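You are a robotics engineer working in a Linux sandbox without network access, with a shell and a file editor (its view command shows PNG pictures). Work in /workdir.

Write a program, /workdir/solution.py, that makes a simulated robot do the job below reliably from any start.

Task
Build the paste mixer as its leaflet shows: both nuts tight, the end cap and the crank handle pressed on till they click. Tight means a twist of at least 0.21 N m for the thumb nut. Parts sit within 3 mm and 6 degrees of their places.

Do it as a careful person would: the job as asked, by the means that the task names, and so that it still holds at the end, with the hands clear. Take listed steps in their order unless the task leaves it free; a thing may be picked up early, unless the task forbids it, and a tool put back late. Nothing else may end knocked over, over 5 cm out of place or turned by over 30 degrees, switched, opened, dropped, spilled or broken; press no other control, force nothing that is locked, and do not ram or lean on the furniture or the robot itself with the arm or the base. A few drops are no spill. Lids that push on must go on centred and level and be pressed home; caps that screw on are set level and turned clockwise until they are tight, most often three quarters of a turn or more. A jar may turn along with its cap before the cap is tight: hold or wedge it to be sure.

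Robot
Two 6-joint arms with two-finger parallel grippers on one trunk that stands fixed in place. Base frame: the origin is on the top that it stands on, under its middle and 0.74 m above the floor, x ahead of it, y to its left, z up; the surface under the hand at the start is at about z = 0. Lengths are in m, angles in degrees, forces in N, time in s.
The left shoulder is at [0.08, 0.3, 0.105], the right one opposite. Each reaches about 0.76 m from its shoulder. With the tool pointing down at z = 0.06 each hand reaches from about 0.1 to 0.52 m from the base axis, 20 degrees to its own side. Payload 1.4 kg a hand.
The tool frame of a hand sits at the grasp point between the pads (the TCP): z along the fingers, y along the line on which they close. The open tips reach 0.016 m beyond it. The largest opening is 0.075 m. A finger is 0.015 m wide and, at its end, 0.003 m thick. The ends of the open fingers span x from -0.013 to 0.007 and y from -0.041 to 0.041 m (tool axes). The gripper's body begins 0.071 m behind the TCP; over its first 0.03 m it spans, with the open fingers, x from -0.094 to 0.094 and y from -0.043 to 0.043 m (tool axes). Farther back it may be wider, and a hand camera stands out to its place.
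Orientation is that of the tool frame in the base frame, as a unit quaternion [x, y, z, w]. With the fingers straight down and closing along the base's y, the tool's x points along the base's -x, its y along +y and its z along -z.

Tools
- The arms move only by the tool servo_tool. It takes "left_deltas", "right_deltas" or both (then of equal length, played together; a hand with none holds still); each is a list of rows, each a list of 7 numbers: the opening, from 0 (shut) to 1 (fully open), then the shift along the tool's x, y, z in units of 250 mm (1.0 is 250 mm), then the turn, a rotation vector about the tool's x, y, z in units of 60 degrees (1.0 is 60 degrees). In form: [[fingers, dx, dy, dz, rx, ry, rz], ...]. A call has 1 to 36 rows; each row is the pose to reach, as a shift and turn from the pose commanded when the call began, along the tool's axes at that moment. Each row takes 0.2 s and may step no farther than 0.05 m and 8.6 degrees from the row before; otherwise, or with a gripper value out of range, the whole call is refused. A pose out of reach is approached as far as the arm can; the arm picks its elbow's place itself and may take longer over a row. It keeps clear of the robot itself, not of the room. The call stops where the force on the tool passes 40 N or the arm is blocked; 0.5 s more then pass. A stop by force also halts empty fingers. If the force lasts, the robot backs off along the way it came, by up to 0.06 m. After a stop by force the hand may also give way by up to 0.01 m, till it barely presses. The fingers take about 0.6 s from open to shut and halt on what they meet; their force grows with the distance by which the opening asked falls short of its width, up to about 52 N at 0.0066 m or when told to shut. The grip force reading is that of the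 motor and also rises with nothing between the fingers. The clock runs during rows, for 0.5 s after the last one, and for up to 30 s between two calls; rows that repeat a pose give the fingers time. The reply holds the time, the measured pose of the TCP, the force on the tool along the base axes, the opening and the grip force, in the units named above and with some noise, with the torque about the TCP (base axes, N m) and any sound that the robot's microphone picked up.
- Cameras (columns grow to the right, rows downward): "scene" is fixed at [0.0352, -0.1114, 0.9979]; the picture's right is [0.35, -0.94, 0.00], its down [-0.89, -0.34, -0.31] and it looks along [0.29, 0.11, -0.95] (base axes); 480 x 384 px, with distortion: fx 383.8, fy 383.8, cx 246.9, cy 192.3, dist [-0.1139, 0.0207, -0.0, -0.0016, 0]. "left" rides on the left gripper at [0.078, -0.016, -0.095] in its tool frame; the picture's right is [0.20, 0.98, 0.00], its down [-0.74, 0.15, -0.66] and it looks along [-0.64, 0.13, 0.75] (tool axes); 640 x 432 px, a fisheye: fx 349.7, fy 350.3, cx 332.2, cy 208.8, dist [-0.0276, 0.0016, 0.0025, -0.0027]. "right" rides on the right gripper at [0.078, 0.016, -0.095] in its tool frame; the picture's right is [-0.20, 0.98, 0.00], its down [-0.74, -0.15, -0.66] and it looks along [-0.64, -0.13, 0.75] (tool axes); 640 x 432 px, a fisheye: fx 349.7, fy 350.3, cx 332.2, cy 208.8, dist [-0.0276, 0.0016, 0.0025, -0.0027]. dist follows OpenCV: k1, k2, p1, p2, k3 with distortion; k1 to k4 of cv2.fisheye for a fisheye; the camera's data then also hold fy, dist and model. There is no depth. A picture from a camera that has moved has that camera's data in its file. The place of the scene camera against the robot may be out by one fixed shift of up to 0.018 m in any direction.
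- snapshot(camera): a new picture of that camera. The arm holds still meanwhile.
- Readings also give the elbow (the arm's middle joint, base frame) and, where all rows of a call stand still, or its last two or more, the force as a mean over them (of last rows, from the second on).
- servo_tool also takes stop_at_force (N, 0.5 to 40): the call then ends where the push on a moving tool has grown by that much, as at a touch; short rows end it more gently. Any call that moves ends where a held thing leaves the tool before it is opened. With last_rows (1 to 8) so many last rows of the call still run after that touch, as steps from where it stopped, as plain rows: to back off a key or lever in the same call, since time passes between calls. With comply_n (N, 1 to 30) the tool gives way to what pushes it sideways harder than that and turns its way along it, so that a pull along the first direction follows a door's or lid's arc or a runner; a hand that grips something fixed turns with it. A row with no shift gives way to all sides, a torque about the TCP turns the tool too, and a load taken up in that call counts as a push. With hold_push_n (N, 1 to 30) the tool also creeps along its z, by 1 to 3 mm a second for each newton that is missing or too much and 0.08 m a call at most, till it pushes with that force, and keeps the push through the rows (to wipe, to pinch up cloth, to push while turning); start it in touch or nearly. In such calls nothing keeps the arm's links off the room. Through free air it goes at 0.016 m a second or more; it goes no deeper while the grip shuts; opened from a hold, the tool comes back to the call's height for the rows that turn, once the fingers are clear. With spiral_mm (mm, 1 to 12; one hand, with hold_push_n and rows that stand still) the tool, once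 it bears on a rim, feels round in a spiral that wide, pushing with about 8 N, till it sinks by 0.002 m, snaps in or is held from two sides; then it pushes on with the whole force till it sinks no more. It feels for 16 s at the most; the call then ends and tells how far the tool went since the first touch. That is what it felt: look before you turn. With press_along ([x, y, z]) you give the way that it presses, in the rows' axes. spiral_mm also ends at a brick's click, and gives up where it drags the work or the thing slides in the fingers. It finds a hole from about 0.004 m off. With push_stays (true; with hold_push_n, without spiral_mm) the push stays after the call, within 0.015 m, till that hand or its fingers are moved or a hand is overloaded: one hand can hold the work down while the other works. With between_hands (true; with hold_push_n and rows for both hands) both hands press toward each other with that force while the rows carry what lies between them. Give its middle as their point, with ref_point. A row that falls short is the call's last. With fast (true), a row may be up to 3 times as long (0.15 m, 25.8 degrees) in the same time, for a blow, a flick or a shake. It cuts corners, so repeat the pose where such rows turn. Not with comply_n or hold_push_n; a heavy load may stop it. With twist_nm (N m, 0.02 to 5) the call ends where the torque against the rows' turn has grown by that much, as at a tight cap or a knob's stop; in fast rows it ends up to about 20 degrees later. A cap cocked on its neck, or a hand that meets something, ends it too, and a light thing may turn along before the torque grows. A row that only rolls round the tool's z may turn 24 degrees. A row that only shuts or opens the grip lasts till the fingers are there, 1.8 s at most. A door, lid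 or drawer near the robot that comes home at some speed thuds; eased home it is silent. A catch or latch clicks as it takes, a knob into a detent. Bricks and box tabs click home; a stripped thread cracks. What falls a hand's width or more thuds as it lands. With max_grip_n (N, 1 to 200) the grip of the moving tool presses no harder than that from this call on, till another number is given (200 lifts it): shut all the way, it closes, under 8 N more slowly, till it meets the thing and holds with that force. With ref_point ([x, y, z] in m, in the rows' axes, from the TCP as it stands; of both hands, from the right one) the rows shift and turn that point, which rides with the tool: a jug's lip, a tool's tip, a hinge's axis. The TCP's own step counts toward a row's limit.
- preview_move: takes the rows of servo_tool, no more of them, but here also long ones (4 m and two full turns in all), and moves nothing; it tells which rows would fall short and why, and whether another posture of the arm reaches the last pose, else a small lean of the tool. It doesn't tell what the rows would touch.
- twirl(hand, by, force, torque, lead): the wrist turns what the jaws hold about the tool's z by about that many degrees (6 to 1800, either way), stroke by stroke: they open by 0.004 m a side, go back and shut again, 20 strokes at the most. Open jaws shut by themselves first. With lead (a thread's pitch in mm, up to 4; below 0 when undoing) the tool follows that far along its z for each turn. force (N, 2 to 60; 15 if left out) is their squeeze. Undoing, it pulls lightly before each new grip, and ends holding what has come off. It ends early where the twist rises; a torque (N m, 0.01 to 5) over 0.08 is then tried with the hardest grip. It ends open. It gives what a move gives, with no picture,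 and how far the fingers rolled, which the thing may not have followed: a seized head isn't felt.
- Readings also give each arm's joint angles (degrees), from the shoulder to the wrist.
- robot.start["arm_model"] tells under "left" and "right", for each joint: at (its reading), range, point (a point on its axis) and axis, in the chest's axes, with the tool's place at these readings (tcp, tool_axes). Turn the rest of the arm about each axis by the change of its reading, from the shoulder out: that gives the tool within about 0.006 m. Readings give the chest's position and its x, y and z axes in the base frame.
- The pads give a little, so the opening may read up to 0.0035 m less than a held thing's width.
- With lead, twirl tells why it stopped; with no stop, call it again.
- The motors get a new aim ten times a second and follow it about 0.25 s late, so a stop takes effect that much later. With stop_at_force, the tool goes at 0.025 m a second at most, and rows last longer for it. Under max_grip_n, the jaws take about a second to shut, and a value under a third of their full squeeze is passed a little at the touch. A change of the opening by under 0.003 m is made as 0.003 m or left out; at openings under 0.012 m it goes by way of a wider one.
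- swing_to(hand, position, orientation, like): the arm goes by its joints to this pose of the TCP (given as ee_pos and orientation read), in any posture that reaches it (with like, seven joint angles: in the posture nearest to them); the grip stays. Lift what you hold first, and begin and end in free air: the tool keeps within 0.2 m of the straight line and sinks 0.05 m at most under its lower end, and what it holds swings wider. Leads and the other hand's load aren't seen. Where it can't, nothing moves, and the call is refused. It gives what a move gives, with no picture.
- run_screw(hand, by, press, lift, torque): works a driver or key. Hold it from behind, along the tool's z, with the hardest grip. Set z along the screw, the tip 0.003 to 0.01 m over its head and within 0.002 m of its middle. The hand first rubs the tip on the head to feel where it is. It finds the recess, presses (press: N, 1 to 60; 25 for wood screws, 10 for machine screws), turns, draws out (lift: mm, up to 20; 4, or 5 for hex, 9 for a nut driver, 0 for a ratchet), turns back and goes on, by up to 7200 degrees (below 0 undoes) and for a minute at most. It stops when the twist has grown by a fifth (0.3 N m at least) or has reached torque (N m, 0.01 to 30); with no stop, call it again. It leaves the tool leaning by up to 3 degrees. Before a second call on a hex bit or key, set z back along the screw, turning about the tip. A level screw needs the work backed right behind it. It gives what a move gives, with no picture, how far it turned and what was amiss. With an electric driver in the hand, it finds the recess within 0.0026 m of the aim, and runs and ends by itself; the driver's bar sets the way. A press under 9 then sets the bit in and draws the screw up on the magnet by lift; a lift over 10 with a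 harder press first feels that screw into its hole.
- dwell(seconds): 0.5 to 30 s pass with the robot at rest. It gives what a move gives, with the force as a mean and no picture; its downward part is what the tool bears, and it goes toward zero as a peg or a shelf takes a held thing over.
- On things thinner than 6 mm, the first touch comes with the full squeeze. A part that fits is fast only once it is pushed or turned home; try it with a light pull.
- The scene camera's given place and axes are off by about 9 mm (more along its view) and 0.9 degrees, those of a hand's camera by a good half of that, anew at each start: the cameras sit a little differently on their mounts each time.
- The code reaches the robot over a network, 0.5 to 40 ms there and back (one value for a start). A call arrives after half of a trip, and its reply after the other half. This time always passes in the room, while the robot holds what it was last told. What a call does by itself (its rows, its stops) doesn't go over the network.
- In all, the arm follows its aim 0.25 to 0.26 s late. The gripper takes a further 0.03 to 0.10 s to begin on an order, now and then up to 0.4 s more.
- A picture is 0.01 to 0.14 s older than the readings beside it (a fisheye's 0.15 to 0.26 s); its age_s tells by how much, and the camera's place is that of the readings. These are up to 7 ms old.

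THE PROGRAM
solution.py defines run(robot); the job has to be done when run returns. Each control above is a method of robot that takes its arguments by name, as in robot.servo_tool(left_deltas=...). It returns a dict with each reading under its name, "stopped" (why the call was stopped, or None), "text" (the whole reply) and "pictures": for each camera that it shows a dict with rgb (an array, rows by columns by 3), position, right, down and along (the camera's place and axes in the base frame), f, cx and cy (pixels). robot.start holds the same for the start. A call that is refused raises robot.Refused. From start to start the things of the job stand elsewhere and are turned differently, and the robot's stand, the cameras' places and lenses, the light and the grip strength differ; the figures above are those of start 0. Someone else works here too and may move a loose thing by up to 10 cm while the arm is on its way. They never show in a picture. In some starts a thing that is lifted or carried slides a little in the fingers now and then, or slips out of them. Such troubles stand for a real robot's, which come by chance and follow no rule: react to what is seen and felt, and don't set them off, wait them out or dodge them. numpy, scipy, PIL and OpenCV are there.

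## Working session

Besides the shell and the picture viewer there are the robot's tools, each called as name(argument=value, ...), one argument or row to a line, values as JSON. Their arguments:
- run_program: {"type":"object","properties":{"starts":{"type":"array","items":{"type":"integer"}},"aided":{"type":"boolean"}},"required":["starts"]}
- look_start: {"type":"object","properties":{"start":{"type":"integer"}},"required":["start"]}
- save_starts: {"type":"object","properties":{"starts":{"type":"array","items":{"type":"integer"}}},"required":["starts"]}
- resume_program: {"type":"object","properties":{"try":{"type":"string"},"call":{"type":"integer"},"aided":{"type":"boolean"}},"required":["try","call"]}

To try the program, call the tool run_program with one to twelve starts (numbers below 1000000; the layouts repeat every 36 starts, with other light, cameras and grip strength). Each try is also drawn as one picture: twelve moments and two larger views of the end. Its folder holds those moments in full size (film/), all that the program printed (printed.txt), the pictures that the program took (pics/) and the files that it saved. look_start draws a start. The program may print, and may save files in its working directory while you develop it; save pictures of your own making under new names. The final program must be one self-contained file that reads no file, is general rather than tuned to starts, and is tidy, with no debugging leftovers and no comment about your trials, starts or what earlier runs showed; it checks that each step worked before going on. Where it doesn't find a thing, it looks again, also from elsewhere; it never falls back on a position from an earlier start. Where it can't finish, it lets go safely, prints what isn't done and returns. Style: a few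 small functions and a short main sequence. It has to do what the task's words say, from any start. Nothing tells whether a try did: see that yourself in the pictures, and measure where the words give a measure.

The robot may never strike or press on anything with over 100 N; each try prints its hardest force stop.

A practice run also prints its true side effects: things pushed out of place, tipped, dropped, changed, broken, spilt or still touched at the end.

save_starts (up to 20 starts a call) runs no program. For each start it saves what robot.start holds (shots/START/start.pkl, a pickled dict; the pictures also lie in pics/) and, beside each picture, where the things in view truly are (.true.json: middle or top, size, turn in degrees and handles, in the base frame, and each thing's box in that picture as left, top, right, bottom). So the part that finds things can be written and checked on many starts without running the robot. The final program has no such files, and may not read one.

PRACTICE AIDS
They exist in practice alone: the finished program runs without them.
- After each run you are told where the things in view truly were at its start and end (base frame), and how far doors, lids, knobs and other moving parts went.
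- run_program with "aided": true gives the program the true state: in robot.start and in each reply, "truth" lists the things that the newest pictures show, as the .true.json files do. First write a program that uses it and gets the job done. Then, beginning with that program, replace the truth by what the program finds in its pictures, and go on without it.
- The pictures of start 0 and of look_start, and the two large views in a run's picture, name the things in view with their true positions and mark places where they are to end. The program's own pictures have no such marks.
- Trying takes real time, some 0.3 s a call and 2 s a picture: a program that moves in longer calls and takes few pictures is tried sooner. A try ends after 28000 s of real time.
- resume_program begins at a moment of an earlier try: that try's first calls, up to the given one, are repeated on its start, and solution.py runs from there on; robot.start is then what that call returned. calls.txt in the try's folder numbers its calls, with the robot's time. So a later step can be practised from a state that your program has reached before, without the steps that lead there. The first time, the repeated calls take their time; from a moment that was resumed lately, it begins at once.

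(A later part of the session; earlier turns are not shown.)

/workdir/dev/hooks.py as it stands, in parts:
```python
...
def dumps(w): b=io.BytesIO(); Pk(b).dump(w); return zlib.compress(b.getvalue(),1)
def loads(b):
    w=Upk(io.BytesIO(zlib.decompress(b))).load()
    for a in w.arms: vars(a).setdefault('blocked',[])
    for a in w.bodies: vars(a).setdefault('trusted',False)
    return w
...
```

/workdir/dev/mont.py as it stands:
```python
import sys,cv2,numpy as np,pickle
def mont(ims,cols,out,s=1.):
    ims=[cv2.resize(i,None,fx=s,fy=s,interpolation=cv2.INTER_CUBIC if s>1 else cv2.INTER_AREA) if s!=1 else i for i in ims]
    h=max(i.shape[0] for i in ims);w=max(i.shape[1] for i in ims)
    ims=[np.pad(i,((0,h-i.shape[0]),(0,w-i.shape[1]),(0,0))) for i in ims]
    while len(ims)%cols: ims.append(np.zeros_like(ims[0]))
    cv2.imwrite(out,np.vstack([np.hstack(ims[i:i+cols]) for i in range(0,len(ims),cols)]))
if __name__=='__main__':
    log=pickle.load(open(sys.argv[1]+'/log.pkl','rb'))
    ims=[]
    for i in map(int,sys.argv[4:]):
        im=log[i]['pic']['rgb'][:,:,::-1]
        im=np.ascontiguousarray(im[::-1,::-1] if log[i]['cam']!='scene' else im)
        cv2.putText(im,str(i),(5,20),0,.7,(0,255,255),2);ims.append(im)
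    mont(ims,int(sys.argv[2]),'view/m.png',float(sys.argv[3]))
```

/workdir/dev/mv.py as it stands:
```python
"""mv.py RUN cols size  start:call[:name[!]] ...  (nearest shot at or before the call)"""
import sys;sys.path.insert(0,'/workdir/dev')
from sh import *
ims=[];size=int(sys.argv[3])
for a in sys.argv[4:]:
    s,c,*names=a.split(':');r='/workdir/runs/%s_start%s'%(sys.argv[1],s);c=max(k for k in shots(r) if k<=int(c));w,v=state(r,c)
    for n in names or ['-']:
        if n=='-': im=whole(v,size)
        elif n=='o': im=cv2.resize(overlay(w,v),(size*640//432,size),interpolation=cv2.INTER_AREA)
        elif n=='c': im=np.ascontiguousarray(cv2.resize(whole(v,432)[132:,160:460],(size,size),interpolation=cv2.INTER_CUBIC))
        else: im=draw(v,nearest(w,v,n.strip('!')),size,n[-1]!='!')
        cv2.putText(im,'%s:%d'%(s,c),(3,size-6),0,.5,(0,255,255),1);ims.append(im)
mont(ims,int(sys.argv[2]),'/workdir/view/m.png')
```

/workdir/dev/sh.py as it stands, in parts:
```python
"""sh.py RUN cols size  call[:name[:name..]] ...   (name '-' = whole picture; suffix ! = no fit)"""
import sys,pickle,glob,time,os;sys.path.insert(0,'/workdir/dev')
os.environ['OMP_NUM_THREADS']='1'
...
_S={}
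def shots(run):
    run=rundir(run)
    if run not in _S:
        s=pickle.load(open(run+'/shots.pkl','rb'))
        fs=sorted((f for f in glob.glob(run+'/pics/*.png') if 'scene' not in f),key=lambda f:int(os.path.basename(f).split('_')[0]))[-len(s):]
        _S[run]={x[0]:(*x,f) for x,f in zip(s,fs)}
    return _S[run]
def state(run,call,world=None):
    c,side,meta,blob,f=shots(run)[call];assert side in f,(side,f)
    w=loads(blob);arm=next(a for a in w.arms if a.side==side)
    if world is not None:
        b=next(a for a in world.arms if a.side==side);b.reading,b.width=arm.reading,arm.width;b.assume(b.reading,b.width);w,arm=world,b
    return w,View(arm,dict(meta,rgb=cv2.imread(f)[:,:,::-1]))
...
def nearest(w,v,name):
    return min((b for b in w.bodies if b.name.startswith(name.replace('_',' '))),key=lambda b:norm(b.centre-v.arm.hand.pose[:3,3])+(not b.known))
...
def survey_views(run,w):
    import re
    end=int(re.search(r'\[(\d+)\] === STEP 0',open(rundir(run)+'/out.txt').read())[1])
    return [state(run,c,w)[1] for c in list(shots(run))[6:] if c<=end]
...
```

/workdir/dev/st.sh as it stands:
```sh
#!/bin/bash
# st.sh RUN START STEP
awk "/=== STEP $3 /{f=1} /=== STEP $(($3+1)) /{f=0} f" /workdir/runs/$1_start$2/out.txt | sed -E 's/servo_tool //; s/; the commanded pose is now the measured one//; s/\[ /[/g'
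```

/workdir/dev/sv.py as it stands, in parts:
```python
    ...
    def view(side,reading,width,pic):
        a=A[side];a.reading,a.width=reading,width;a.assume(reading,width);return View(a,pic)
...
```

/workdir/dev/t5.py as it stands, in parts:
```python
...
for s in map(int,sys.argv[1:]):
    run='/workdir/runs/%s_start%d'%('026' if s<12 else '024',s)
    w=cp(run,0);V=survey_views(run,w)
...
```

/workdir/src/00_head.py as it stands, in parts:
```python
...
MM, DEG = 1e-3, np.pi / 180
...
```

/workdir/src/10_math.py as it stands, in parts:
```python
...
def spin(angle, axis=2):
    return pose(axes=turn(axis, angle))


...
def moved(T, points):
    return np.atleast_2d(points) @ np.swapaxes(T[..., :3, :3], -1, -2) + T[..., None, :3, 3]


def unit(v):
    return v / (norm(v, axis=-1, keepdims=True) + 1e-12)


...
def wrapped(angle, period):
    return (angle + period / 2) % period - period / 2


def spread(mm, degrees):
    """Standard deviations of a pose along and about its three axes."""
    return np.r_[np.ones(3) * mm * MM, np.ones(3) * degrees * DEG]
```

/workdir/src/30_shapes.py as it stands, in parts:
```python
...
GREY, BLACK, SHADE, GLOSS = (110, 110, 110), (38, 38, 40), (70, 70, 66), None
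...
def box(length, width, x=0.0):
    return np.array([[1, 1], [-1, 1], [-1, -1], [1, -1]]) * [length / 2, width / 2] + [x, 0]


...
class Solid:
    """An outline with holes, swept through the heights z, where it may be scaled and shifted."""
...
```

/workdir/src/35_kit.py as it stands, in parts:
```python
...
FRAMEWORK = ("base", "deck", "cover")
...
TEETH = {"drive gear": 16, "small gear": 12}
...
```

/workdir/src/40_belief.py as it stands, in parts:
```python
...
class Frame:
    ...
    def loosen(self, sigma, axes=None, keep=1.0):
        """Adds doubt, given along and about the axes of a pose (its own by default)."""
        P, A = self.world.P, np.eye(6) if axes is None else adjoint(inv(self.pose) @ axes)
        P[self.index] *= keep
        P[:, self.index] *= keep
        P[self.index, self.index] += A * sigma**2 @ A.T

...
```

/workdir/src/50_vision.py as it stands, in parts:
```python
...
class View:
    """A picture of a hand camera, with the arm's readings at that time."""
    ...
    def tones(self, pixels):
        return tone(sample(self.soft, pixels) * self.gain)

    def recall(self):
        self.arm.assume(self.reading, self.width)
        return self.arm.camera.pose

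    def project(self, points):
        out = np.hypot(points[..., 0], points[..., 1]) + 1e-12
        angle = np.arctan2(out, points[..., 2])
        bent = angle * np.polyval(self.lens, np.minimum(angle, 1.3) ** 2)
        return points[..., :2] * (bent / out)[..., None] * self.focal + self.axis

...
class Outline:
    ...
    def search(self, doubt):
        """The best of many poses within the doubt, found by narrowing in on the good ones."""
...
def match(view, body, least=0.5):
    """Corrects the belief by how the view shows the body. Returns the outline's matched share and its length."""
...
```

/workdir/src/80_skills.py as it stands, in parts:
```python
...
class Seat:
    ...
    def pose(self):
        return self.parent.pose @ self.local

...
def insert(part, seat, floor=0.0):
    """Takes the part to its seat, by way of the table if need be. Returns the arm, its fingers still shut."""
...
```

```bash
cd /workdir; dev/st.sh 026 11 15 | grep -v " rub " | cut -c1-200 | head -44; echo; dev/st.sh 026 11 7 | grep -v " rub " | cut -c1-200
```

```text
[962] === STEP 15 crank t 1064 real 1662 cpu 52
[962] plan crank right cost 8.5 stop 9 tilt 10
[966] seen 0.81
[969] seen 0.90
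[977] gripped crank width 6.6 off [0.1 -0.1 0.1] | err [0.8 1.1 0.2] tilt 0/0 dyaw -1
[980] held 0.86 [-0.1 -0.2 0.1 0.2 0.2 -0.9] w 6.6 mixer 1.00 | err [-0.1 1.8 -0.1] tilt 1/1 dyaw 0
[992] plan crank right cost 2.4 2 tilt 20
[996] seen 0.92
[999] seen 0.92
[1008] gripped crank width 21.5 off [-0.7 1.2 -0.5] | err [2.8 -1.1 -0.4] tilt 0/0 dyaw 1
[1011] held 0.98 [0. 0.1 -0.2 0.4 -0.1 0.6] w 21.5 mixer 0.76 | err [1.7 -0.6 0.7] tilt 1/0 dyaw 0
[1015] held 0.93 [0.1 -0.1 0.1 -0.1 -0.1 0. ] w 21.5 mixer 0.89 | err [0.8 0. -0.6] tilt 0/1 dyaw 1
[1015] parent 0.90 [61.2 0. 13.9 0. -0. -0.1] | err [0.4 -0.1 0.9] tilt 0/0 dyaw 45
[1019] held 0.95 [0. -0. 0. 0.1 -0.1 -0. ] w 21.3 mixer 0.72 | err [0.4 0.8 0. ] tilt 0/1 dyaw 1
[1019] parent 0.96 [61.2 0.3 13.9 0. 0. -0. ] | err [0.4 0.2 0.9] tilt 0/0 dyaw 45
[1028] sunk [-0.7 0.7 10. ] twist 0 [-1.0, -0.4, 2.6] | err [0.9 0.1 -0.8] tilt 1/1 dyaw 0
[1041] held 0.88 [0.2 -0. -0.1 -0. -0.2 -0.2] w 21.3 mixer 0.74 | err [1.3 0.5 -0.3] tilt 0/0 dyaw 1
[1043] sunk [-0.4 -0.3 10. ] twist -3 [1.0, 2.5, 4.0] | err [0.1 0. -0.7] tilt 1/1 dyaw -0
[1056] held 0.84 [0. -0. -0. 0. -0.1 -0.1] w 21.3 mixer 0.87 | err [1.1 0.3 0.2] tilt 0/1 dyaw -0
[1060] sunk [-0. 0.1 10. ] twist 3 [0.5, 0.6, 4.5] | err [0.5 0.6 -0.8] tilt 1/1 dyaw 0
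[1073] held 0.86 [-0.1 -0. -0.1 0.1 0.3 -0. ] w 21.3 mixer 0.86 | err [-0.2 0.2 -0.5] tilt 1/1 dyaw -0
[1076] sunk [-0.3 0.7 10.4] twist -7 [-0.4, 0.1, 2.8] | err [1.2 0.6 -0.4] tilt 1/0 dyaw 0
[1089] held 0.88 [0. 0. 0. 0.1 -0.3 -0.2] w 21.3 mixer 0.89 | err [0.9 -0.1 0.2] tilt 1/0 dyaw 0
[1094] sunk [-0.2 0.1 9.9] twist 7 [0.9, 0.2, 4.8] | err [1.2 1. -0.8] tilt 1/1 dyaw -0
[1107] held 0.91 [-0.1 -0. 0. 0. 0.4 0.1] w 21.3 mixer 0.76 | err [1.7 0.5 0.3] tilt 0/0 dyaw 0
[1110] sunk [-0.4 1. 10.4] twist -14 [1.1, 1.6, 5.3] | err [0.8 0.2 0.4] tilt 1/1 dyaw -0
[1123] held 0.83 [0. -0. -0.1 -0.1 0. -0.1] w 21.1 mixer 0.72 | err [0.4 0.6 0.5] tilt 1/1 dyaw 0
[1127] sunk [0.3 0.9 10.1] twist 14 [1.2, 1.4, 6.0] | err [1.2 1.3 -0.6] tilt 1/1 dyaw -0
[1140] held 0.73 [-0.2 -0. 0.2 -0.1 -0.2 0. ] w 21.1 mixer 0.70 | err [0.7 0.3 0.4] tilt 1/1 dyaw -0
[1142] sunk [0.5 0.5 10.4] twist -22 [2.3, 1.7, 4.9] | err [0.7 0.1 -0.5] tilt 1/0 dyaw 0
[1155] held 0.87 [-0.1 -0. 0. -0.2 -0.1 0. ] w 21.1 mixer 0.68 | err [1.7 0.6 0.1] tilt 0/1 dyaw 0
[1159] sunk [-0.5 0.1 9.8] twist 22 [2.2, 1.5, 6.8] | err [0.5 0.2 -0.9] tilt 1/1 dyaw -0
[1169] SETBACK the crank does not go down
[1182] plan crank right cost 1.8 2 tilt 20
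[1186] seen 0.90
[1189] seen 1.00
[1195] gripped crank width 21.0 off [-0.2 0.5 -1.7] | err [1.6 1.9 0.2] tilt 0/0 dyaw 0
[1198] held 1.00 [-0.1 -0.1 0.2 0.4 -0.1 -0. ] w 20.8 mixer 1.00 | err [1. 2. 0.4] tilt 1/1 dyaw -0
[1202] held 0.86 [-0. -0. 0.1 0.1 -0.1 0. ] w 20.8 mixer 0.89 | err [0.6 0.4 0.2] tilt 0/1 dyaw -0
[1202] parent 1.00 [61. 0.5 13.9 -0. -0. -0.1] | err [0.3 0.4 0.9] tilt 0/0 dyaw 45
[1206] held 0.86 [-0. -0. 0.1 0.1 -0. -0. ] w 20.8 mixer 0.90 | err [0.2 0.6 -0.5] tilt 0/1 dyaw -0
[1206] parent 1.00 [61. 0.6 13.9 -0. -0. -0. ] | err [0.3 0.5 0.9] tilt 0/0 dyaw 45
[1210] sunk [-1.2 0.5 9.9] twist 0 [0.6, 1.0, 4.1] | err [0.4 0.1 -0. ] tilt 1/1 dyaw -0
[1223] held 0.91 [0.1 -0. 0.1 0.1 -0.4 -0. ] w 20.8 mixer 0.90 | err [0.6 0.4 -1. ] tilt 0/1 dyaw 0

[510] === STEP 7 drive gear t 536 real 710 cpu 37
[510] plan drive gear right cost 0.6 2 tilt 10
[515] seen 0.84
[518] seen 0.85
[523] gripped drive gear width 16.6 off [0.1 0. -1.4] | err [0.5 1. -0.9] tilt 0/0 dyaw 45
[526] held 0.78 [-0. -0.2 -0.5 -0.2 0.4 -0.9] w 16.5 mixer 1.00 | err [1. 1.9 0.1] tilt 1/0 dyaw -45
[530] held 0.74 [0.2 0. -0.2 -0. 0.1 -0. ] w 16.5 mixer 0.86 | err [-0.4 0.6 -0.7] tilt 0/0 dyaw 45
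[534] held 0.75 [0.1 0. -0.2 -0. -0.1 0. ] w 16.5 mixer 0.87 | err [-0. 0.3 -0. ] tilt 0/0 dyaw 45
[543] sunk [0.5 -0.4 -0.8] twist 0 [2.4, 3.9, 3.8] | err [0.5 0.3 -1.1] tilt 0/0 dyaw 45
[547] FITTED drive gear 0.77 [0.1 -0.1 -0.8 -0.1 -0. -0.2] | err [0.2 -0.1 -1.1] tilt 0/0 dyaw 45
```

```bash
cd /workdir; dev/st.sh 026 3 15 | grep -v " rub " | cut -c1-200 | tail -22; echo; dev/st.sh 026 3 17 | grep -v " rub " | cut -c1-200
```

```text
[923] plan crank right cost 2.7 2 tilt 20
[927] seen 0.85
[930] seen 0.81
[940] gripped crank width 21.1 off [-0.7 1.3 -2.2] | err [0.9 0.7 -0. ] tilt 0/0 dyaw 1
[943] held 0.81 [-0.7 -0.1 -0.5 -0.3 -0.5 0.1] w 21.1 mixer 0.77 | err [0.9 0.3 0.4] tilt 1/1 dyaw 0
[948] held 0.83 [0. -0. 0. 0. 0. -0.1] w 21.1 mixer 0.78 | err [0.5 0.1 0.7] tilt 1/0 dyaw 0
[948] parent 0.36 [61.1 1. 14. -0. -0.1 0.1] | err [0. 1.6 0.9] tilt 0/0 dyaw -22
[954] held 0.73 [-0. 0. 0. 0.1 0. 0. ] w 21.1 mixer 0.69 | err [0.9 0.7 0.5] tilt 0/0 dyaw 0
[954] parent 0.64 [61.2 0.7 14. 0.1 -0.1 0. ] | err [0. 1.2 0.9] tilt 0/0 dyaw -22
[962] sunk [-2.6 0.7 10.6] twist 0 [0.5, 0.0, 3.2] | err [-0.4 -0.3 -0.3] tilt 1/2 dyaw 0
[975] held 0.62 [-0. 0. 0. 0.3 -0.1 -0. ] w 21.1 mixer 0.83 | err [0.1 0.6 0.8] tilt 0/0 dyaw 0
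[981] sunk [-1.8 1. 10.5] twist -3 [1.8, 0.8, 2.3] | err [0.4 0.7 0.6] tilt 1/2 dyaw -0
[994] held 0.64 [0. 0.1 -0.1 0.1 0.2 0.1] w 21.1 mixer 0.83 | err [-0.2 0.7 -0.2] tilt 0/1 dyaw -0
[1001] sunk [-1.7 1. 10.5] twist 3 [2.5, -1.3, 2.6] | err [-0.6 0.1 -0.2] tilt 1/1 dyaw 0
[1014] held 0.64 [0. 0. -0. 0.2 0. -0. ] w 21.1 mixer 0.82 | err [0.3 0.3 -0.2] tilt 1/1 dyaw 0
[1021] sunk [-2.5 2.4 10.9] twist -7 [1.5, -0.7, 5.1] | err [0.7 0.7 -0.1] tilt 2/2 dyaw 0
[1034] held 0.65 [-0. -0. 0.2 0.1 -0.2 -0. ] w 21.1 mixer 0.79 | err [0. 0.9 0.1] tilt 0/1 dyaw 0
[1039] sunk [-1.3 0.4 10.6] twist 7 [0.2, 0.2, 1.1] | err [0.7 0.9 0.8] tilt 1/2 dyaw 0
[1052] held 0.58 [-0. -0. 0.1 0.3 -0.2 0. ] w 21.1 mixer 0.84 | err [0.3 0.6 0.4] tilt 0/1 dyaw -0
[1059] sunk [-1.4 0.2 8.8] twist 14 [1.3, 0.3, 3.8] | err [0.2 0.3 0. ] tilt 1/2 dyaw 0
[1061] sunk [0.2 -0.8 -1.3] twist 14 [0.4, -0.2, 0.1] | err [0.5 0.5 0.1] tilt 0/1 dyaw 0
[1075] FITTED crank 0.81 [0.5 0.3 -0.1 -0.8 1. 0.4] | err [0.7 0.9 2. ] tilt 1/3 dyaw -1

[1129] === STEP 17 handle t 1208 real 2149 cpu 59
[1129] plan handle right cost 6.4 8 tilt 65
[1133] seen 0.99
[1136] seen 0.87
[1143] gripped handle width 20.8 off [-0.5 0.3 -0.7] | -
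[1146] held 0.76 [-0. -0.5 -0.6 0.3 0.3 -1. ] w 20.8 mixer 1.00 | -
[1150] held 0.69 [0.1 -0. -0.1 -0.1 0.3 -0.1] w 20.8 mixer 1.00 | -
[1150] parent 0.56 [-0.1 0.3 49.1 -0. 0.1 -0.1] | err [0.6 0.5 2.4] tilt 0/2 dyaw -2
[1155] held 0.71 [0. 0. -0.1 -0.1 0.2 -0. ] w 20.8 mixer 1.00 | -
[1155] parent 0.59 [-0.1 0.4 49.1 -0.1 0.1 -0.1] | err [0.6 0.6 2.4] tilt 0/2 dyaw -2
[1162] sunk [4.3 -0.7 17.4] twist 0 [1.2, -0.1, 1.5] | -
[1175] held 0.71 [0.1 0. -0.1 -0.1 0.6 0.1] w 20.8 mixer 1.00 | -
[1181] sunk [3.6 -1.4 16.6] twist 0 [1.9, -0.7, 3.6] | -
[1194] held 0.70 [-0. -0. 0. -0.1 -0.7 -0. ] w 20.8 mixer 1.00 | -
[1201] sunk [3.2 -0.8 17.4] twist 0 [0.8, -0.1, 3.1] | -
[1214] held 0.80 [0.1 0.1 -0.1 -0.2 0.9 0.1] w 20.8 mixer 1.00 | -
[1220] sunk [2.7 -1.1 17.3] twist 0 [2.0, 1.9, 2.7] | -
[1230] SETBACK the handle does not go down
[1243] plan handle right cost 3.9 2 tilt 50
[1247] seen 0.98
[1250] seen 0.82
[1258] gripped handle width 20.8 off [-0.9 -1.2 -0.4] | -
[1261] held 0.95 [-0.2 -0.1 -1. -0.1 0.3 -0.1] w 20.8 mixer 0.58 | -
[1265] held 0.75 [0.4 0.1 -0.5 0. 0.1 0.1] w 20.8 mixer 0.67 | -
[1265] parent 0.57 [-0.2 0.3 49. -0.1 0.2 0.1] | err [0.4 -0.4 2.2] tilt 0/3 dyaw -2
[1270] held 0.79 [0.2 0.1 -0.4 -0.3 -0.4 -0.4] w 20.8 mixer 0.85 | -
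[1270] parent 0.56 [-0.2 0.3 49. -0.1 0.2 0.2] | err [0.5 -0.4 2.2] tilt 0/3 dyaw -2
[1273] sunk [1.1 -2.1 17.5] twist 0 [0.9, -0.8, 4.2] | -
[1283] sunk [1. -0.7 0.9] twist 0 [2.6, -2.2, 4.2] | -
[1287] jolt handle 0.36 -> 0.87
[1287] FITTED handle 0.87 [1.6 1. 0.2 1.3 -5.7 -0. ] | -
[1287] press right cost 0.6 tilt 20 [0. 4.7 3.8 3.2 -0.4 0.1]
[1296] press 3 [-0.6 -0.5 -1.7] [-3.9, -1.7, -0.6] [(0.148, -90.0, 5)]
[1297] press 6 [0.1 -1.5 -2. ] [-4.3, -1.4, 0.9] [(0.148, -90.0, 5)]
[1298] press 9 [0.3 -0.6 -2.5] [1.1, 0.4, 7.7] [(0.148, -90.0, 5)]
[1299] press 12 [0.4 -0.4 -2.8] [2.4, 1.3, 11.6] [(0.148, -90.0, 5)]
[1300] press 15 [0.7 -0.1 -3.2] [-0.9, -0.6, 10.6] [(0.148, -90.0, 5)]
[1301] !! None [('heard', 'snap')]
[1301] press 18 [0.6 -0.3 -4. ] [-0.3, -0.6, 12.9] [(0.148, -90.0, 6)]
[1306] FITTED handle 0.74 [0.4 1.4 -1. 1.4 -5.6 -0. ] | -
[1307] END t 1380 real 2816 cpu 64
```

```bash
cd /workdir; grep -n -A22 "def sight_square" bak/src_024/*.py; for a in "4 9" "7 8"; do dev/st.sh 026 $a | grep -v " rub " | cut -c1-160 | head -14; done
```

```text
bak/src_024/80_skills.py:33:def sight_square(view, gear):
bak/src_024/80_skills.py-34-    """Tells by the square of a gear which of its teeth is which."""
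bak/src_024/80_skills.py-35-    def score(T):
bak/src_024/80_skills.py-36-        gear.local = inv(gear.parent.pose) @ T
bak/src_024/80_skills.py-37-        outline = Outline(view, gear, [SQUARES[gear.name]])
bak/src_024/80_skills.py-38-        if not outline.length:
bak/src_024/80_skills.py-39-            return 0.0
bak/src_024/80_skills.py-40-        at, apart = outline.placed(np.zeros(6))[0], 2 * outline.across
bak/src_024/80_skills.py-41-        return likeness(view.tones([at - apart]) - view.tones([at + apart]), outline.steps).mean()
bak/src_024/80_skills.py-42-    before, options = gear.local, toothwise(gear, gear.pose)
bak/src_024/80_skills.py-43-    scores = [score(T) for T in options]
bak/src_024/80_skills.py-44-    gear.local = before
bak/src_024/80_skills.py-45-    note("  square", ["%.2f" % s for s in scores], err(gear))  #DEV
bak/src_024/80_skills.py-46-    gear.recast(options[np.argmax(scores)])
bak/src_024/80_skills.py-47-
bak/src_024/80_skills.py-48-
bak/src_024/80_skills.py-49-def approach(arm, part, held):
bak/src_024/80_skills.py-50-    """Brings the open fingers round the part, looking at it on the way down."""
bak/src_024/80_skills.py-51-    arm.other.park()
bak/src_024/80_skills.py-52-    arm.opening = (GRIPS[part.name][0] + 11) * MM
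bak/src_024/80_skills.py-53-    arm.travel(arm.reading_for(rise(40 * MM) @ part.pose @ held))
bak/src_024/80_skills.py-54-    for height, doubt, least in ((35 * MM, 3, 0.4), (12 * MM, 1, 0.2)):
bak/src_024/80_skills.py-55-        arm.glide(rise(height) @ part.pose @ held)
[513] === STEP 9 small gear t 545 real 692 cpu 43
[513] plan small gear right cost 0.8 2 tilt 10
[517] seen 0.95
[520] seen 0.86
[527] gripped small gear width 18.5 off [-0.2 -0.8 0.2] | err [-0.9 0.1 -0.3] tilt 0/0 dyaw 1
[530] held 0.67 [0.3 -0.1 0.1 -0.2 0.5 0.8] w 18.5 mixer 0.82 | err [0.8 -0.8 0.1] tilt 1/0 dyaw 1
[534] held 0.88 [0.1 0. -0.3 -0.1 -0.2 0.1] w 18.5 mixer 0.98 | err [-0.5 0.1 -0.6] tilt 1/1 dyaw 1
[534] parent 0.95 [-18.2 0.3 -50. -0. 0. 0.3] | err [0.1 -0.1 0.2] tilt 0/0 dyaw -44
[538] held 0.92 [0.1 -0. -0.2 -0. -0. 0.1] w 18.5 mixer 0.96 | err [-0.5 0.5 0.5] tilt 0/1 dyaw 0
[538] parent 0.77 [-18.2 0.2 -50. 0.1 -0.1 0.3] | err [-0. -0.3 0.2] tilt 0/0 dyaw -44
[542] sunk [0.3 -0.1 17.2] twist 0 [2.8, 1.4, 7.2] | err [-1.1 -0.2 -0.6] tilt 1/1 dyaw 0
[555] held 0.93 [0.1 0. -0.3 0. -0.2 0.2] w 18.5 mixer 0.96 | err [-0.5 0.5 0.3] tilt 0/1 dyaw 0
[561] sunk [-0.1 -0. 17.1] twist -5 [-2.8, -2.9, 0.5] | err [0.4 0.5 0.3] tilt 1/2 dyaw 1
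[574] held 0.90 [0.1 0. -0.2 0.1 0.1 0.2] w 18.5 mixer 0.99 | err [0.1 0.6 0.5] tilt 0/0 dyaw -0
[486] === STEP 8 small gear t 516 real 647 cpu 41
[486] plan small gear right cost 0.7 2 tilt 20
[491] seen 1.02
[494] seen 0.82
[501] gripped small gear width 18.4 off [-0.2 -0.5 -0.5] | err [1.1 0.5 -0.7] tilt 0/0 dyaw 29
[504] held 0.58 [-0.2 -0.2 -0.5 -0.3 0. -0.4] w 18.4 mixer 0.92 | err [1. 1.4 0.1] tilt 0/0 dyaw 29
[508] held 0.70 [0.1 -0. -0.1 -0. -0. -0. ] w 18.4 mixer 0.90 | err [-0.5 -0. -0.1] tilt 0/0 dyaw 30
[508] parent 1.00 [18.1 0.3 -50. 0.1 -0.1 74.7] | err [0.4 0.3 -0.1] tilt 0/0 dyaw -1
[512] held 0.74 [0.1 -0. -0.1 -0. -0. -0. ] w 18.4 mixer 0.92 | err [-0.3 0.3 -0.4] tilt 0/0 dyaw 30
[512] parent 0.96 [18. 0.2 -50. 0.1 -0.2 74.7] | err [0.2 0.1 -0.1] tilt 0/0 dyaw -1
[518] sunk [0.8 -0. 17.1] twist 0 [1.6, 1.2, 5.3] | err [-0.5 -0.1 -0. ] tilt 1/1 dyaw 30
[531] held 0.73 [0.1 -0. -0.1 -0.1 -0.3 -0.2] w 18.4 mixer 0.79 | err [0.6 -0. -0.2] tilt 1/1 dyaw 30
[537] sunk [0.3 -0.3 16.8] twist -5 [0.6, 2.2, 4.8] | err [-0. 0.1 -0.2] tilt 1/1 dyaw 29
[550] held 0.74 [0.1 0. -0.1 -0.1 0.2 -0.2] w 18.4 mixer 0.86 | err [-0.1 -0.2 0.2] tilt 0/0 dyaw 30
```

```bash
cd /workdir; python3 dev/mv.py 026 5 320 11:515:drive 11:518:drive 11:526:drive 11:534:drive 11:547:drive $(for a in "4 9" "7 8"; do set -- $a; dev/st.sh 026 $a | grep -E "seen|held" | head -5 | sed -E "s/^\[([0-9]+)\].*/$1:\1:small/"; done)
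```

```text
(no output)
```

View /workdir/view/m.png

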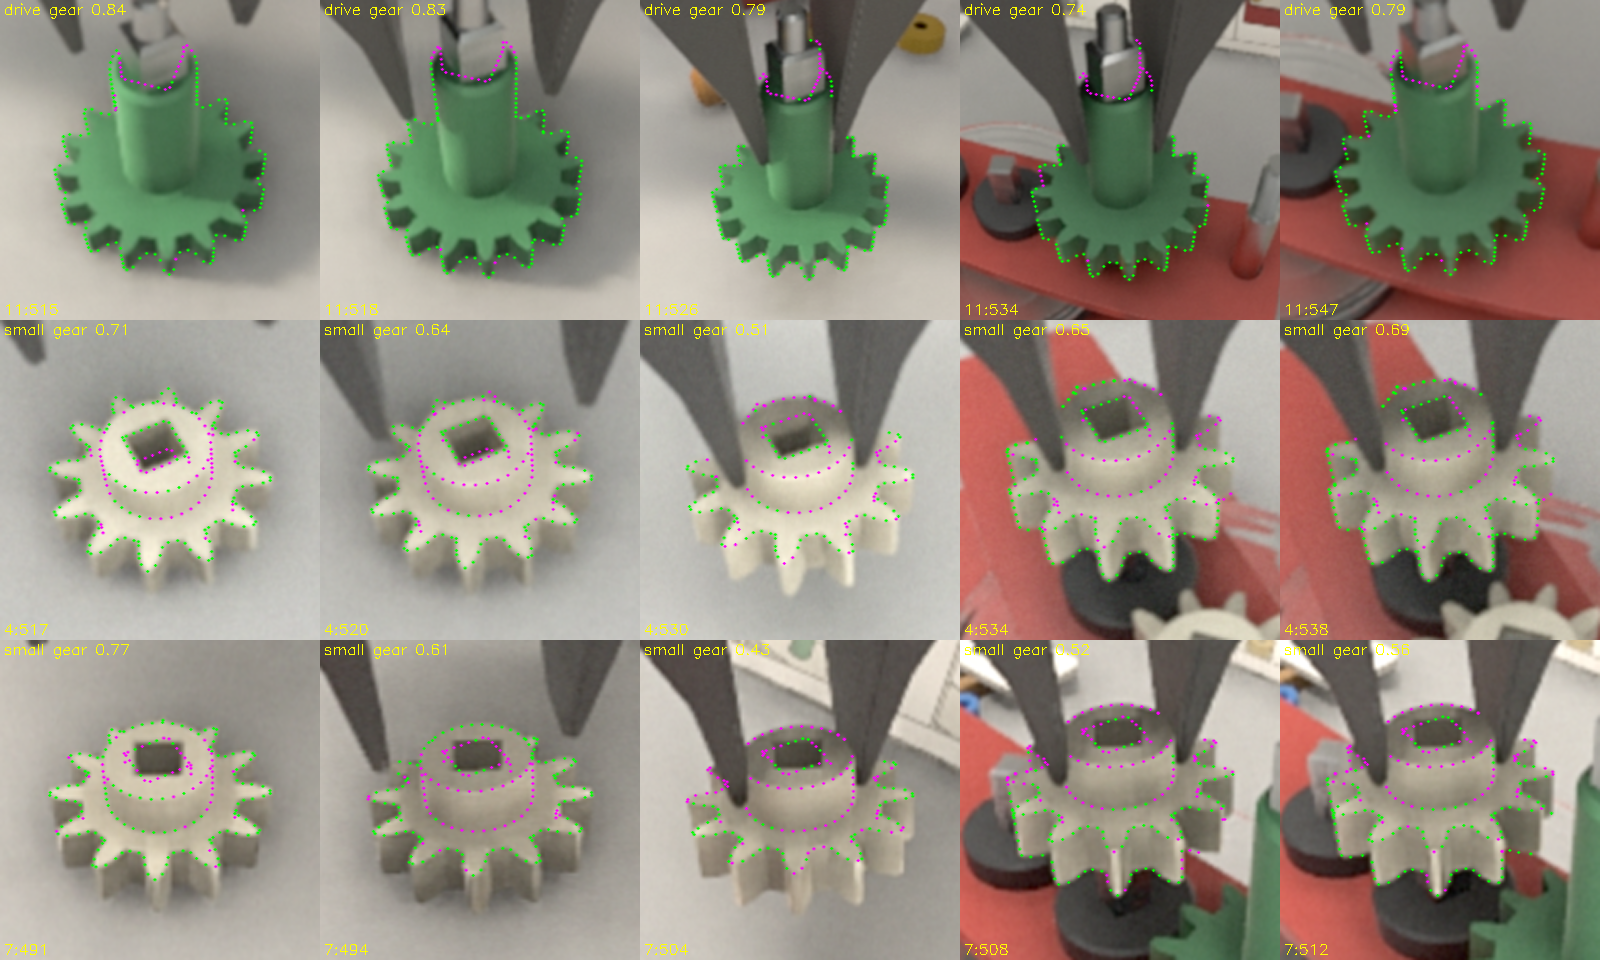

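```bash
cd /workdir; cat > dev/sq0.py <<'E'
"""dataset of close views of squares"""
import sys,re;sys.path.insert(0,'/workdir/dev')
from sh import *
import sh
sh.note=lambda *a:None
out=[]
for s in map(int,sys.argv[2:]):
    run='/workdir/runs/%s_start%d'%('026' if s<12 else '024',s);step=None;pend=[]
    for l in open(run+'/out.txt'):
        m=re.search(r'=== STEP (\d+) (.*) t ',l)
        if m:k,step=int(m[1]),m[2];pend=[];cnt=0
        m=re.match(r'\[(\d+)\] (seen|gripped|held|FITTED|parent)',l)
        if not m or step not in('beater','drive gear','small gear','crank'):continue
        name={'small gear':'beater','crank':'drive gear'}[step] if m[2]=='parent' else step
        if name=='crank' or name=='beater' and m[2] in('seen','gripped'):continue
        d=re.search(r'dyaw (-?\d+)',l)
        if m[2]=='seen':pend=pend[-1:]+[(int(m[1]),'seen')];continue
        if not d:continue
        cnt+=1
        if cnt>7 and m[2]!='FITTED':continue
        for c,kind in (pend if m[2]=='gripped' else [])+[(int(m[1]),m[2])]:
            c=max(x for x in shots(run) if x<=c);w,v=state(run,c)
            b=v.arm.load if kind=='held' else nearest(w,v,name)
            for f in w.bodies:
                if f.name in FRAMEWORK and f.fitted:match(v,f)
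            b.loosen(spread(1,1));share=match(v,b)[0]
            out.append(dict(s=s,k=k,call=c,kind=kind,name=name,dyaw=int(d[1]),share=share,run=run,w=dumps(w),index=w.bodies.index(b)))
    sh._S.clear()
pickle.dump(out,open('/tmp/sq%s.pkl'%sys.argv[1],'wb'));print(len(out))
E
time (python3 dev/sq0.py a 0 1 2 3 4 5 6 7 8 9 10 11 & python3 dev/sq0.py b 12 13 14 15 16 17 18 19 20 21 22 23; wait); grep -h square runs/024_start1[23]/out.txt | head -20
```

```text
358
410
[593] square ['-0.01', '0.07', '0.18', '0.20'] | err [ 0. 0.2 -0.5] tilt 0/0 dyaw -0
[631] square ['0.67', '0.53', '0.51'] | err [-0.3 2. -0.4] tilt 0/0 dyaw -0
[666] square ['0.78', '0.67', '0.67'] | err [-0.2 1.2 -0.4] tilt 0/0 dyaw -1
real	0m25.454s
user	0m44.283s
sys	0m2.406s
```

```bash
cd /workdir; cat > dev/sq1.py <<'E'
import sys,re,collections;sys.path.insert(0,'/workdir/dev')
from sh import *
import sh
DATA=pickle.load(open('/tmp/sqa.pkl','rb'))+pickle.load(open('/tmp/sqb.pkl','rb'))
def load(d):
    if d['run'] not in sh._S: sh._S.clear()
    w=loads(d['w']);c,side,meta,blob,f=shots(d['run'])[d['call']]
    arm=next(a for a in w.arms if a.side==side)
    return w,View(arm,dict(meta,rgb=cv2.imread(f)[:,:,::-1])),w.bodies[d['index']]
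SQ={"drive gear":Solid(GREY,[49,59],box(10,10)),"small gear":Solid(GREY,[18.9,19],box(8.8,8.8)),"beater":Solid(GREY,[64,83],box(8,8))}
ANG=np.radians(np.arange(-45,45,3.75))
def scores(view,body):
    solid,out=SQ[body.name],[]
    for T in inv(view.recall())@body.pose@spin(ANG):
        seen=np.einsum("nij,nj->ni",solid.faces,inv(T)[:3,3]-solid.points).max(1)>0
        at,ahead=(view.project(moved(T,(solid.points+d)[seen])) for d in (0,solid.tangents))
        along=1.5*unit(ahead-at);at=at+np.indices((3,3)).reshape(2,-1).T[:,None]-1
        step=lambda d:norm(view.tones(at+d)-view.tones(at-d),axis=-1)
        a,b=step(along[:,::-1]*[1,-1]),step(along)
        out.append(((a-b)/(a+b+K)).mean(1).max())
    return np.array(out)
K=0.05
if __name__=='__main__':
    R=collections.defaultdict(list)
    for d in DATA:
        w,v,b=load(d);sc=scores(v,b);true=0 if d['kind']=='seen' and d['s']>=12 else d['dyaw']
        if d['name'] in TEETH: sc[np.abs(wrapped(ANG,2*np.pi/TEETH[d['name']]))>.01]=-9
        e=wrapped(ANG[sc.argmax()]/DEG+true,90);d['e']=e;d['sc']=sc;d['true']=true
        R[d['name'],d['kind']].append((abs(e),d['s'],d['call']))
    for k,v in sorted(R.items()):print(k,len(v),'bad',sum(e>9 for e,_,_ in v),[(s,c,int(e)) for e,s,c in v if e>9][:12])
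    pickle.dump([{k:v for k,v in d.items() if k!='w'} for d in DATA],open('/tmp/sqr.pkl','wb'))
E
time python3 dev/sq1.py
```

```text
('beater', 'FITTED') 42 bad 1 [(6, 405, 11)]
('beater', 'held') 152 bad 62 [(0, 448, 38), (1, 393, 12), (1, 397, 12), (1, 402, 12), (3, 416, 27), (4, 346, 17), (4, 376, 26), (5, 376, 16), (6, 382, 15), (6, 435, 28), (6, 463, 12), (7, 346, 11)]
('beater', 'parent') 82 bad 50 [(0, 533, 15), (0, 537, 12), (0, 566, 45), (1, 555, 10), (3, 522, 15), (3, 526, 11), (3, 561, 30), (3, 565, 33), (4, 497, 15), (4, 502, 30), (4, 534, 29), (4, 538, 31)]
('drive gear', 'FITTED') 21 bad 0 []
('drive gear', 'gripped') 21 bad 2 [(12, 593, 23), (14, 453, 22)]
('drive gear', 'held') 63 bad 2 [(12, 601, 22), (12, 607, 22)]
('drive gear', 'parent') 40 bad 14 [(3, 948, 22), (3, 954, 22), (5, 1011, 45), (5, 1016, 22), (7, 1028, 23), (7, 1033, 22), (11, 1019, 22), (11, 1393, 21), (16, 961, 22), (16, 965, 22), (18, 935, 22), (18, 940, 45)]
('drive gear', 'seen') 42 bad 0 []
('small gear', 'FITTED') 42 bad 0 []
('small gear', 'gripped') 44 bad 2 [(21, 616, 32), (23, 506, 28)]
('small gear', 'held') 131 bad 4 [(9, 506, 30), (19, 627, 31), (19, 631, 30), (19, 636, 30)]
('small gear', 'seen') 88 bad 0 []
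real	0m18.760s
user	0m17.266s
sys	0m1.833s
```

```bash
cd /workdir; python3 - <<'E'
import pickle,numpy as np
np.set_printoptions(precision=2,suppress=True,linewidth=200,legacy='1.25')
D=pickle.load(open('/tmp/sqr.pkl','rb'));A=np.arange(-45,45,3.75)
print([(d['true'],int(A[d['sc'].argmax()]),round(d['sc'].max(),2),round(d['sc'].max()-d['sc'][12],2)) for d in D if d['name']=='beater' and d['kind']=='FITTED'])
for n in('drive gear','small gear'):
  for k in('seen','FITTED','held'):
    m=[];
    for d in D:
        if d['name']==n and d['kind']==k:
            s=np.sort(d['sc']);m.append((s[-1]-s[-2])*(1 if abs(d['e'])<9 else -1))
    print(n,k,np.sort(m)[:12],np.median(m))
E
dev/st.sh 026 4 5 | cut -c1-170|tail -12;  dev/st.sh 026 4 6 | cut -c1-170
```

```text
[(0, 0, 0.37, 0.0), (3, -3, 0.35, 0.03), (1, 0, 0.35, 0.0), (0, -3, 0.22, 0.0), (0, 3, 0.31, 0.02), (0, 0, 0.31, 0.0), (-44, 41, 0.44, 0.36), (0, 0, 0.41, 0.0), (0, -7, 0.34, 0.0), (0, -7, 0.31, 0.01), (0, -11, 0.32, 0.05), (0, -3, 0.41, 0.04), (-1, 0, 0.4, 0.0), (-1, -3, 0.35, 0.01), (-3, 0, 0.38, 0.0), (0, -7, 0.43, 0.04), (-1, 0, 0.31, 0.0), (0, -3, 0.27, 0.01), (1, 0, 0.4, 0.0), (1, 0, 0.35, 0.0), (0, 0, 0.37, 0.0), (0, -3, 0.34, 0.04), (1, 0, 0.29, 0.0), (0, -7, 0.44, 0.05), (0, 0, 0.4, 0.0), (0, 7, 0.41, 0.06), (0, -3, 0.37, 0.01), (0, 0, 0.38, 0.0), (0, 7, 0.31, 0.02), (0, 0, 0.34, 0.0), (1, 7, 0.32, 0.01), (-2, 0, 0.43, 0.0), (0, 0, 0.34, 0.0), (0, -3, 0.32, 0.01), (0, 3, 0.24, 0.02), (0, -3, 0.16, 0.01), (0, 7, 0.3, 0.01), (-5, 3, 0.22, 0.03), (0, -3, 0.32, 0.0), (0, 0, 0.32, 0.0), (0, 3, 0.29, 0.02), (0, -7, 0.28, 0.06)]
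drive gear seen [0.09 0.16 0.19 0.19 0.19 0.2  0.21 0.21 0.22 0.22 0.23 0.24] 0.29003316
drive gear FITTED [0.16 0.21 0.22 0.23 0.23 0.23 0.24 0.25 0.25 0.26 0.3  0.3 ] 0.29923603
drive gear held [-0.01 -0.    0.01  0.1   0.12  0.12  0.12  0.13  0.13  0.14  0.15  0.16] 0.2513248
small gear seen [0.09 0.1  0.16 0.2  0.26 0.27 0.31 0.35 0.35 0.35 0.35 0.36] 0.46959788
small gear FITTED [0.02 0.04 0.2  0.3  0.32 0.32 0.34 0.34 0.37 0.38 0.38 0.38] 0.42974904
small gear held [-0.05 -0.03 -0.02 -0.01  0.06  0.09  0.1   0.13  0.13  0.16  0.16  0.16] 0.32768628
[360] plan beater right cost 2.6 2 tilt 43
[364] seen 1.00
[367] seen 1.00
[373] gripped beater width 9.6 off [-5.7 0.1 -3.3] | err [2.9 0.3 -1.2] tilt 83/82 dyaw -4
[376] held 0.82 [-2.3 -0.1 0.6 0.1 -1.5 0. ] w 9.6 mixer 1.00 | err [-0.1 1.7 2. ] tilt 83/81 dyaw -7
[381] held 0.94 [-0.3 0.1 0.3 0. 0.5 0. ] w 9.6 mixer 0.92 | err [-0.1 -0.2 0.5] tilt 1/2 dyaw 13
[385] held 0.97 [-0.2 -0. 0.2 -0. 0.4 -0. ] w 9.6 mixer 0.88 | err [0.2 -0.2 0.1] tilt 0/2 dyaw 13
[399] sunk [-1.7 2.4 5.5] twist 0 [0.4, -0.4, 2.7] | err [-0.6 0.2 -0.6] tilt 1/1 dyaw -43
[400] rub [-0.2 -1.7 3.5 -0.6 0.3 -0.3]
[401] rub [-2.1 -3.2 0.6 -1.4 0.6 0. ]
[402] sunk [-1.1 0.9 0.2] twist 0 [0.4, 5.0, 1.5] | err [-0.1 -0.1 0.1] tilt 0/1 dyaw -44
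[406] FITTED beater 0.99 [0.4 1. -0.2 0. 0.3 0.1] | err [0.6 0.4 -0.3] tilt 0/0 dyaw -44
[406] === STEP 6 beater t 440 real 569 cpu 39
[406] plan beater right cost 4.3 2 tilt 48
[410] seen 0.84
[413] seen 0.98
[419] gripped beater width 7.3 off [-0.4 -0.2 -1. ] | err [2.4 -1.7 -0.9] tilt 83/84 dyaw -0
[422] held 0.86 [-1.9 -0. 0.1 -0.2 -1.3 -0.5] w 7.0 mixer 1.00 | err [4. -0.6 1. ] tilt 84/83 dyaw 5
[426] held 0.71 [0.1 0. -0. -0. 0. -0.1] w 7.0 mixer 0.80 | err [0.4 0.7 0. ] tilt 0/1 dyaw 0
[431] held 0.79 [0. 0. -0. 0. -0. -0.] w 7.0 mixer 0.76 | err [-0.7 0.5 0.1] tilt 0/1 dyaw 0
[441] sunk [0.3 1. 0.2] twist 0 [-1.2, -0.9, 3.2] | err [-0.2 -0.3 0. ] tilt 1/1 dyaw 0
[445] FITTED beater 0.99 [1.4 0.4 -0.6 0. -0.6 -0.1] | err [0.9 1.2 -0.7] tilt 1/0 dyaw 0
```

```bash
cd /workdir; for s in 0 1 3 4 5 7; do echo "# $s"; dev/st.sh 026 $s 2 | grep -vE " rub | ring |seen" | cut -c1-150; done; for s in 12 13 14 15 16 17; do echo "# $s"; dev/st.sh 024 $s 2 | grep -E "plan|gripped|FITTED|sunk" | cut -c1-150; done
```

```text
# 0
[224] === STEP 2 bowl t 264 real 310 cpu 25
[224] plan bowl left cost 0.5 2 tilt 17
[239] gripped bowl width 4.8 off [0.6 -0. -0.4] | err [-1.8 -4.4 -2.1] tilt 1/3
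[242] held 1.00 [-0. -0. -0.1 0. 0. -0. ] w 4.8 mixer 1.00 | err [-1.4 -5.9 -1.6] tilt 1/3
[246] held 1.00 [-0. -0. 0.1 0. -0.1 0. ] w 4.8 mixer 0.66 | err [-7.1 2.1 -1.5] tilt 1/2
[254] held 1.00 [-0. 0. 0. 0. -0. -0.] w 4.8 mixer 0.71 | err [-7.3 1.7 -0.9] tilt 0/3
[261] sunk [-2.5 0.5 0.3] twist 0 [0.2, 0.3, 1.7] | err [-6.9 1.6 -1.7] tilt 1/4
[281] FITTED bowl 0.84 [-0.3 -0.5 0. -0.1 0.1 0.3] | err [-1.6 -3.2 0. ] tilt 0/0
# 1
[224] === STEP 2 bowl t 254 real 328 cpu 27
[224] plan bowl right cost 0.4 2 tilt 17
[240] gripped bowl width 4.3 off [-0.6 0. -0.6] | err [6.5 3.7 -1.9] tilt 1/4
[243] held 1.00 [-0. -0. -0. 0. 0. -0.] w 4.3 mixer 1.00 | err [5.6 4.2 0.4] tilt 1/4
[247] held 1.00 [-0. 0. 0.5 -0.1 0.1 -0. ] w 4.3 mixer 0.64 | err [5.8 2.1 0.8] tilt 1/3
[251] held 1.00 [0. -0. -0. -0. 0. -0.] w 4.3 mixer 0.64 | err [5.3 1.4 0.9] tilt 1/3
[255] sunk [1.4 1.1 1.5] twist 0 [1.2, 2.4, 2.3] | err [4.8 0.7 -0.6] tilt 1/4
[271] jolt base 0.45 -> 0.87
[271] FITTED bowl 0.74 [0.1 -0. 0.5 -0. -0.3 0. ] | err [0.2 -3.1 0.5] tilt 0/0
# 3
[216] === STEP 2 bowl t 242 real 327 cpu 26
[216] plan bowl right cost 0.5 2 tilt 20
[231] gripped bowl width 4.6 off [0.2 -1.4 -2.1] | err [0.1 0.6 -2.6] tilt 1/3
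[234] held 1.00 [0. 0. -0. 0. -0. 0.] w 4.6 mixer 1.00 | err [0.5 2.1 -0.1] tilt 2/3
[238] held 1.00 [0. 0. 0.4 -0. 0. 0. ] w 4.6 mixer 0.68 | err [4.3 0.8 -1.9] tilt 1/2
[245] held 1.00 [-0. -0. 0. 0. -0. 0.] w 4.6 mixer 0.65 | err [4.5 0.1 -2.4] tilt 0/3
[250] sunk [-1.3 1.8 -1.2] twist 0 [-0.9, -2.3, 1.1] | err [3.2 -0.3 -2.2] tilt 1/3
[264] jolt base 0.34 -> 0.75
[264] jolt base 0.75 -> 0.75
[264] FITTED bowl 0.99 [0.1 0. 0.8 0.1 -0.4 0.1] | err [-0.1 -4.1 0.8] tilt 0/0
# 4
[210] === STEP 2 bowl t 240 real 319 cpu 26
[210] plan bowl right cost 0.4 2 tilt 20
[223] gripped bowl width 3.6 off [-1.3 -1.3 -2.1] | err [2.4 2.8 -1.4] tilt 0/2
[226] held 1.00 [0. 0. 0. -0. -0. -0.] w 3.6 mixer 1.00 | err [1.6 3. 1.8] tilt 1/3
[230] held 1.00 [-0. -0. 0. -0. -0. 0.] w 3.6 mixer 0.68 | err [4.4 0.6 1.4] tilt 1/2
[235] held 1.00 [-0. 0. 0.1 -0. 0. 0. ] w 3.6 mixer 0.75 | err [4.7 0.6 1.8] tilt 1/2
[239] sunk [1.6 4.2 2.2] twist 0 [-0.8, 0.7, 3.7] | err [2.8 -0.3 1.2] tilt 1/4
[253] FITTED bowl 0.82 [1.3 -1.6 0. -0. 0.3 -1.3] | err [0.8 -2. 0. ] tilt 0/0
# 5
[231] === STEP 2 bowl t 261 real 300 cpu 25
[231] plan bowl right cost 0.4 2 tilt 20
[246] gripped bowl width 4.6 off [-0.2 -0.1 0.3] | err [3.3 3.7 -2.9] tilt 0/4
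[249] held 1.00 [-0. -0. -0. -0. 0. 0.] w 4.6 mixer 1.00 | err [3.6 4.1 -2.2] tilt 1/4
[253] held 1.00 [-0. -0. 0.1 0. 0. 0. ] w 4.6 mixer 0.81 | err [4.8 0.6 -2.5] tilt 1/4
[260] held 1.00 [0. -0. -0. 0. 0. -0.] w 4.6 mixer 0.79 | err [4.4 0.2 -2.5] tilt 0/3
[265] sunk [0.7 1.3 -0.5] twist 0 [1.3, 0.8, 1.1] | err [4.1 0.2 -2.5] tilt 0/4
[283] FITTED bowl 1.05 [0.4 -1.1 0.3 -0.2 0. -0.8] | err [1.1 -3.1 0.3] tilt 0/0
# 7
[213] === STEP 2 bowl t 241 real 307 cpu 25
[213] plan bowl right cost 0.4 2 tilt 20
[227] gripped bowl width 4.1 off [-0.5 -0.4 -1.5] | err [1.7 5.4 -2.2] tilt 0/3
[230] held 1.00 [0. 0. -0. -0. -0. 0.] w 4.1 mixer 1.00 | err [1.1 4.3 0.1] tilt 1/3
[234] held 1.00 [0. 0. 0.2 -0. 0. 0. ] w 4.1 mixer 0.70 | err [2.8 1. -0.9] tilt 1/2
[239] held 1.00 [0. 0. 0. 0. 0. -0.] w 4.1 mixer 0.46 | err [3.7 1.4 -0.8] tilt 1/2
[244] sunk [1.6 3.5 0.7] twist 0 [0.9, 1.4, 2.5] | err [3.1 0.9 -0.3] tilt 1/3
[258] jolt base 0.48 -> 0.78
[258] FITTED bowl 0.95 [1.6 -2.3 0.5 0.1 -0.1 -1.7] | err [-0.1 -3.9 0.5] tilt 0/0
# 12
[217] plan bowl left cost 0.7 2 tilt 17
[230] gripped bowl width 4.8 off [-0.3 -0.1 -0.4] | err [2.6 -5.6 -1.5] tilt 1/4
[246] sunk [-2.9 -0.2 -0.3] twist 0 [-0.3, 0.8, 2.2] | err [-6.6 1.9 -2.3] tilt 1/5
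[260] FITTED bowl 0.74 [-1.4 1.4 -0.6 0.4 2.5 -1.3] | err [-2.1 0.7 -0.7] tilt 3/0
# 13
# 14
[213] plan bowl left cost 0.5 2 tilt 17
[227] gripped bowl width 4.7 off [0.1 0.2 -1.1] | err [4.6 -5.4 -1.9] tilt 1/5
[246] sunk [1.7 -0.9 0.2] twist 0 [2.3, 0.1, 4.1] | err [0.4 -3.8 -1.8] tilt 0/4
[250] FITTED bowl 0.67 [3.7 0.7 0.4 -0.4 0.8 2.2] | err [0.7 0. 0.4] tilt 1/0
# 15
[225] plan bowl left cost 0.6 2 tilt 17
[240] gripped bowl width 4.8 off [0.2 -0.7 -0.8] | err [3.8 -7.5 -1.7] tilt 0/4
[259] sunk [-1.8 0.1 0.3] twist 0 [0.3, 1.0, 0.9] | err [-5.4 0.8 -1.7] tilt 1/4
[263] FITTED bowl 0.61 [-1.2 2.2 0.2 0.2 1. -1.3] | err [-1.2 0.5 0.2] tilt 1/0
# 16
[224] plan bowl left cost 0.5 2 tilt 17
[238] gripped bowl width 4.6 off [-0.8 0.2 -0.3] | err [-4.6 -6.7 -1.9] tilt 0/4
[256] sunk [-0.7 1.6 1.2] twist 0 [-1.5, 3.4, -1.4] | err [-5.2 1.4 -0.8] tilt 1/4
[260] FITTED bowl 0.76 [0.3 1.8 0.1 0.8 0.2 -0.7] | err [-2.2 0.3 0.1] tilt 1/0
# 17
[212] plan bowl left cost 0.6 2 tilt 20
[227] gripped bowl width 3.3 off [-0.8 0.6 -0.3] | err [1.9 -4.8 -0.4] tilt 0/3
[243] sunk [-1.5 4.7 0.2] twist 0 [0.4, -1.5, 3.2] | err [-2.9 0.9 -1.8] tilt 1/4
[247] FITTED bowl 0.82 [-0.7 4.6 0.2 1.5 0.6 0.2] | err [-0.5 0.2 0.2] tilt 2/0
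```

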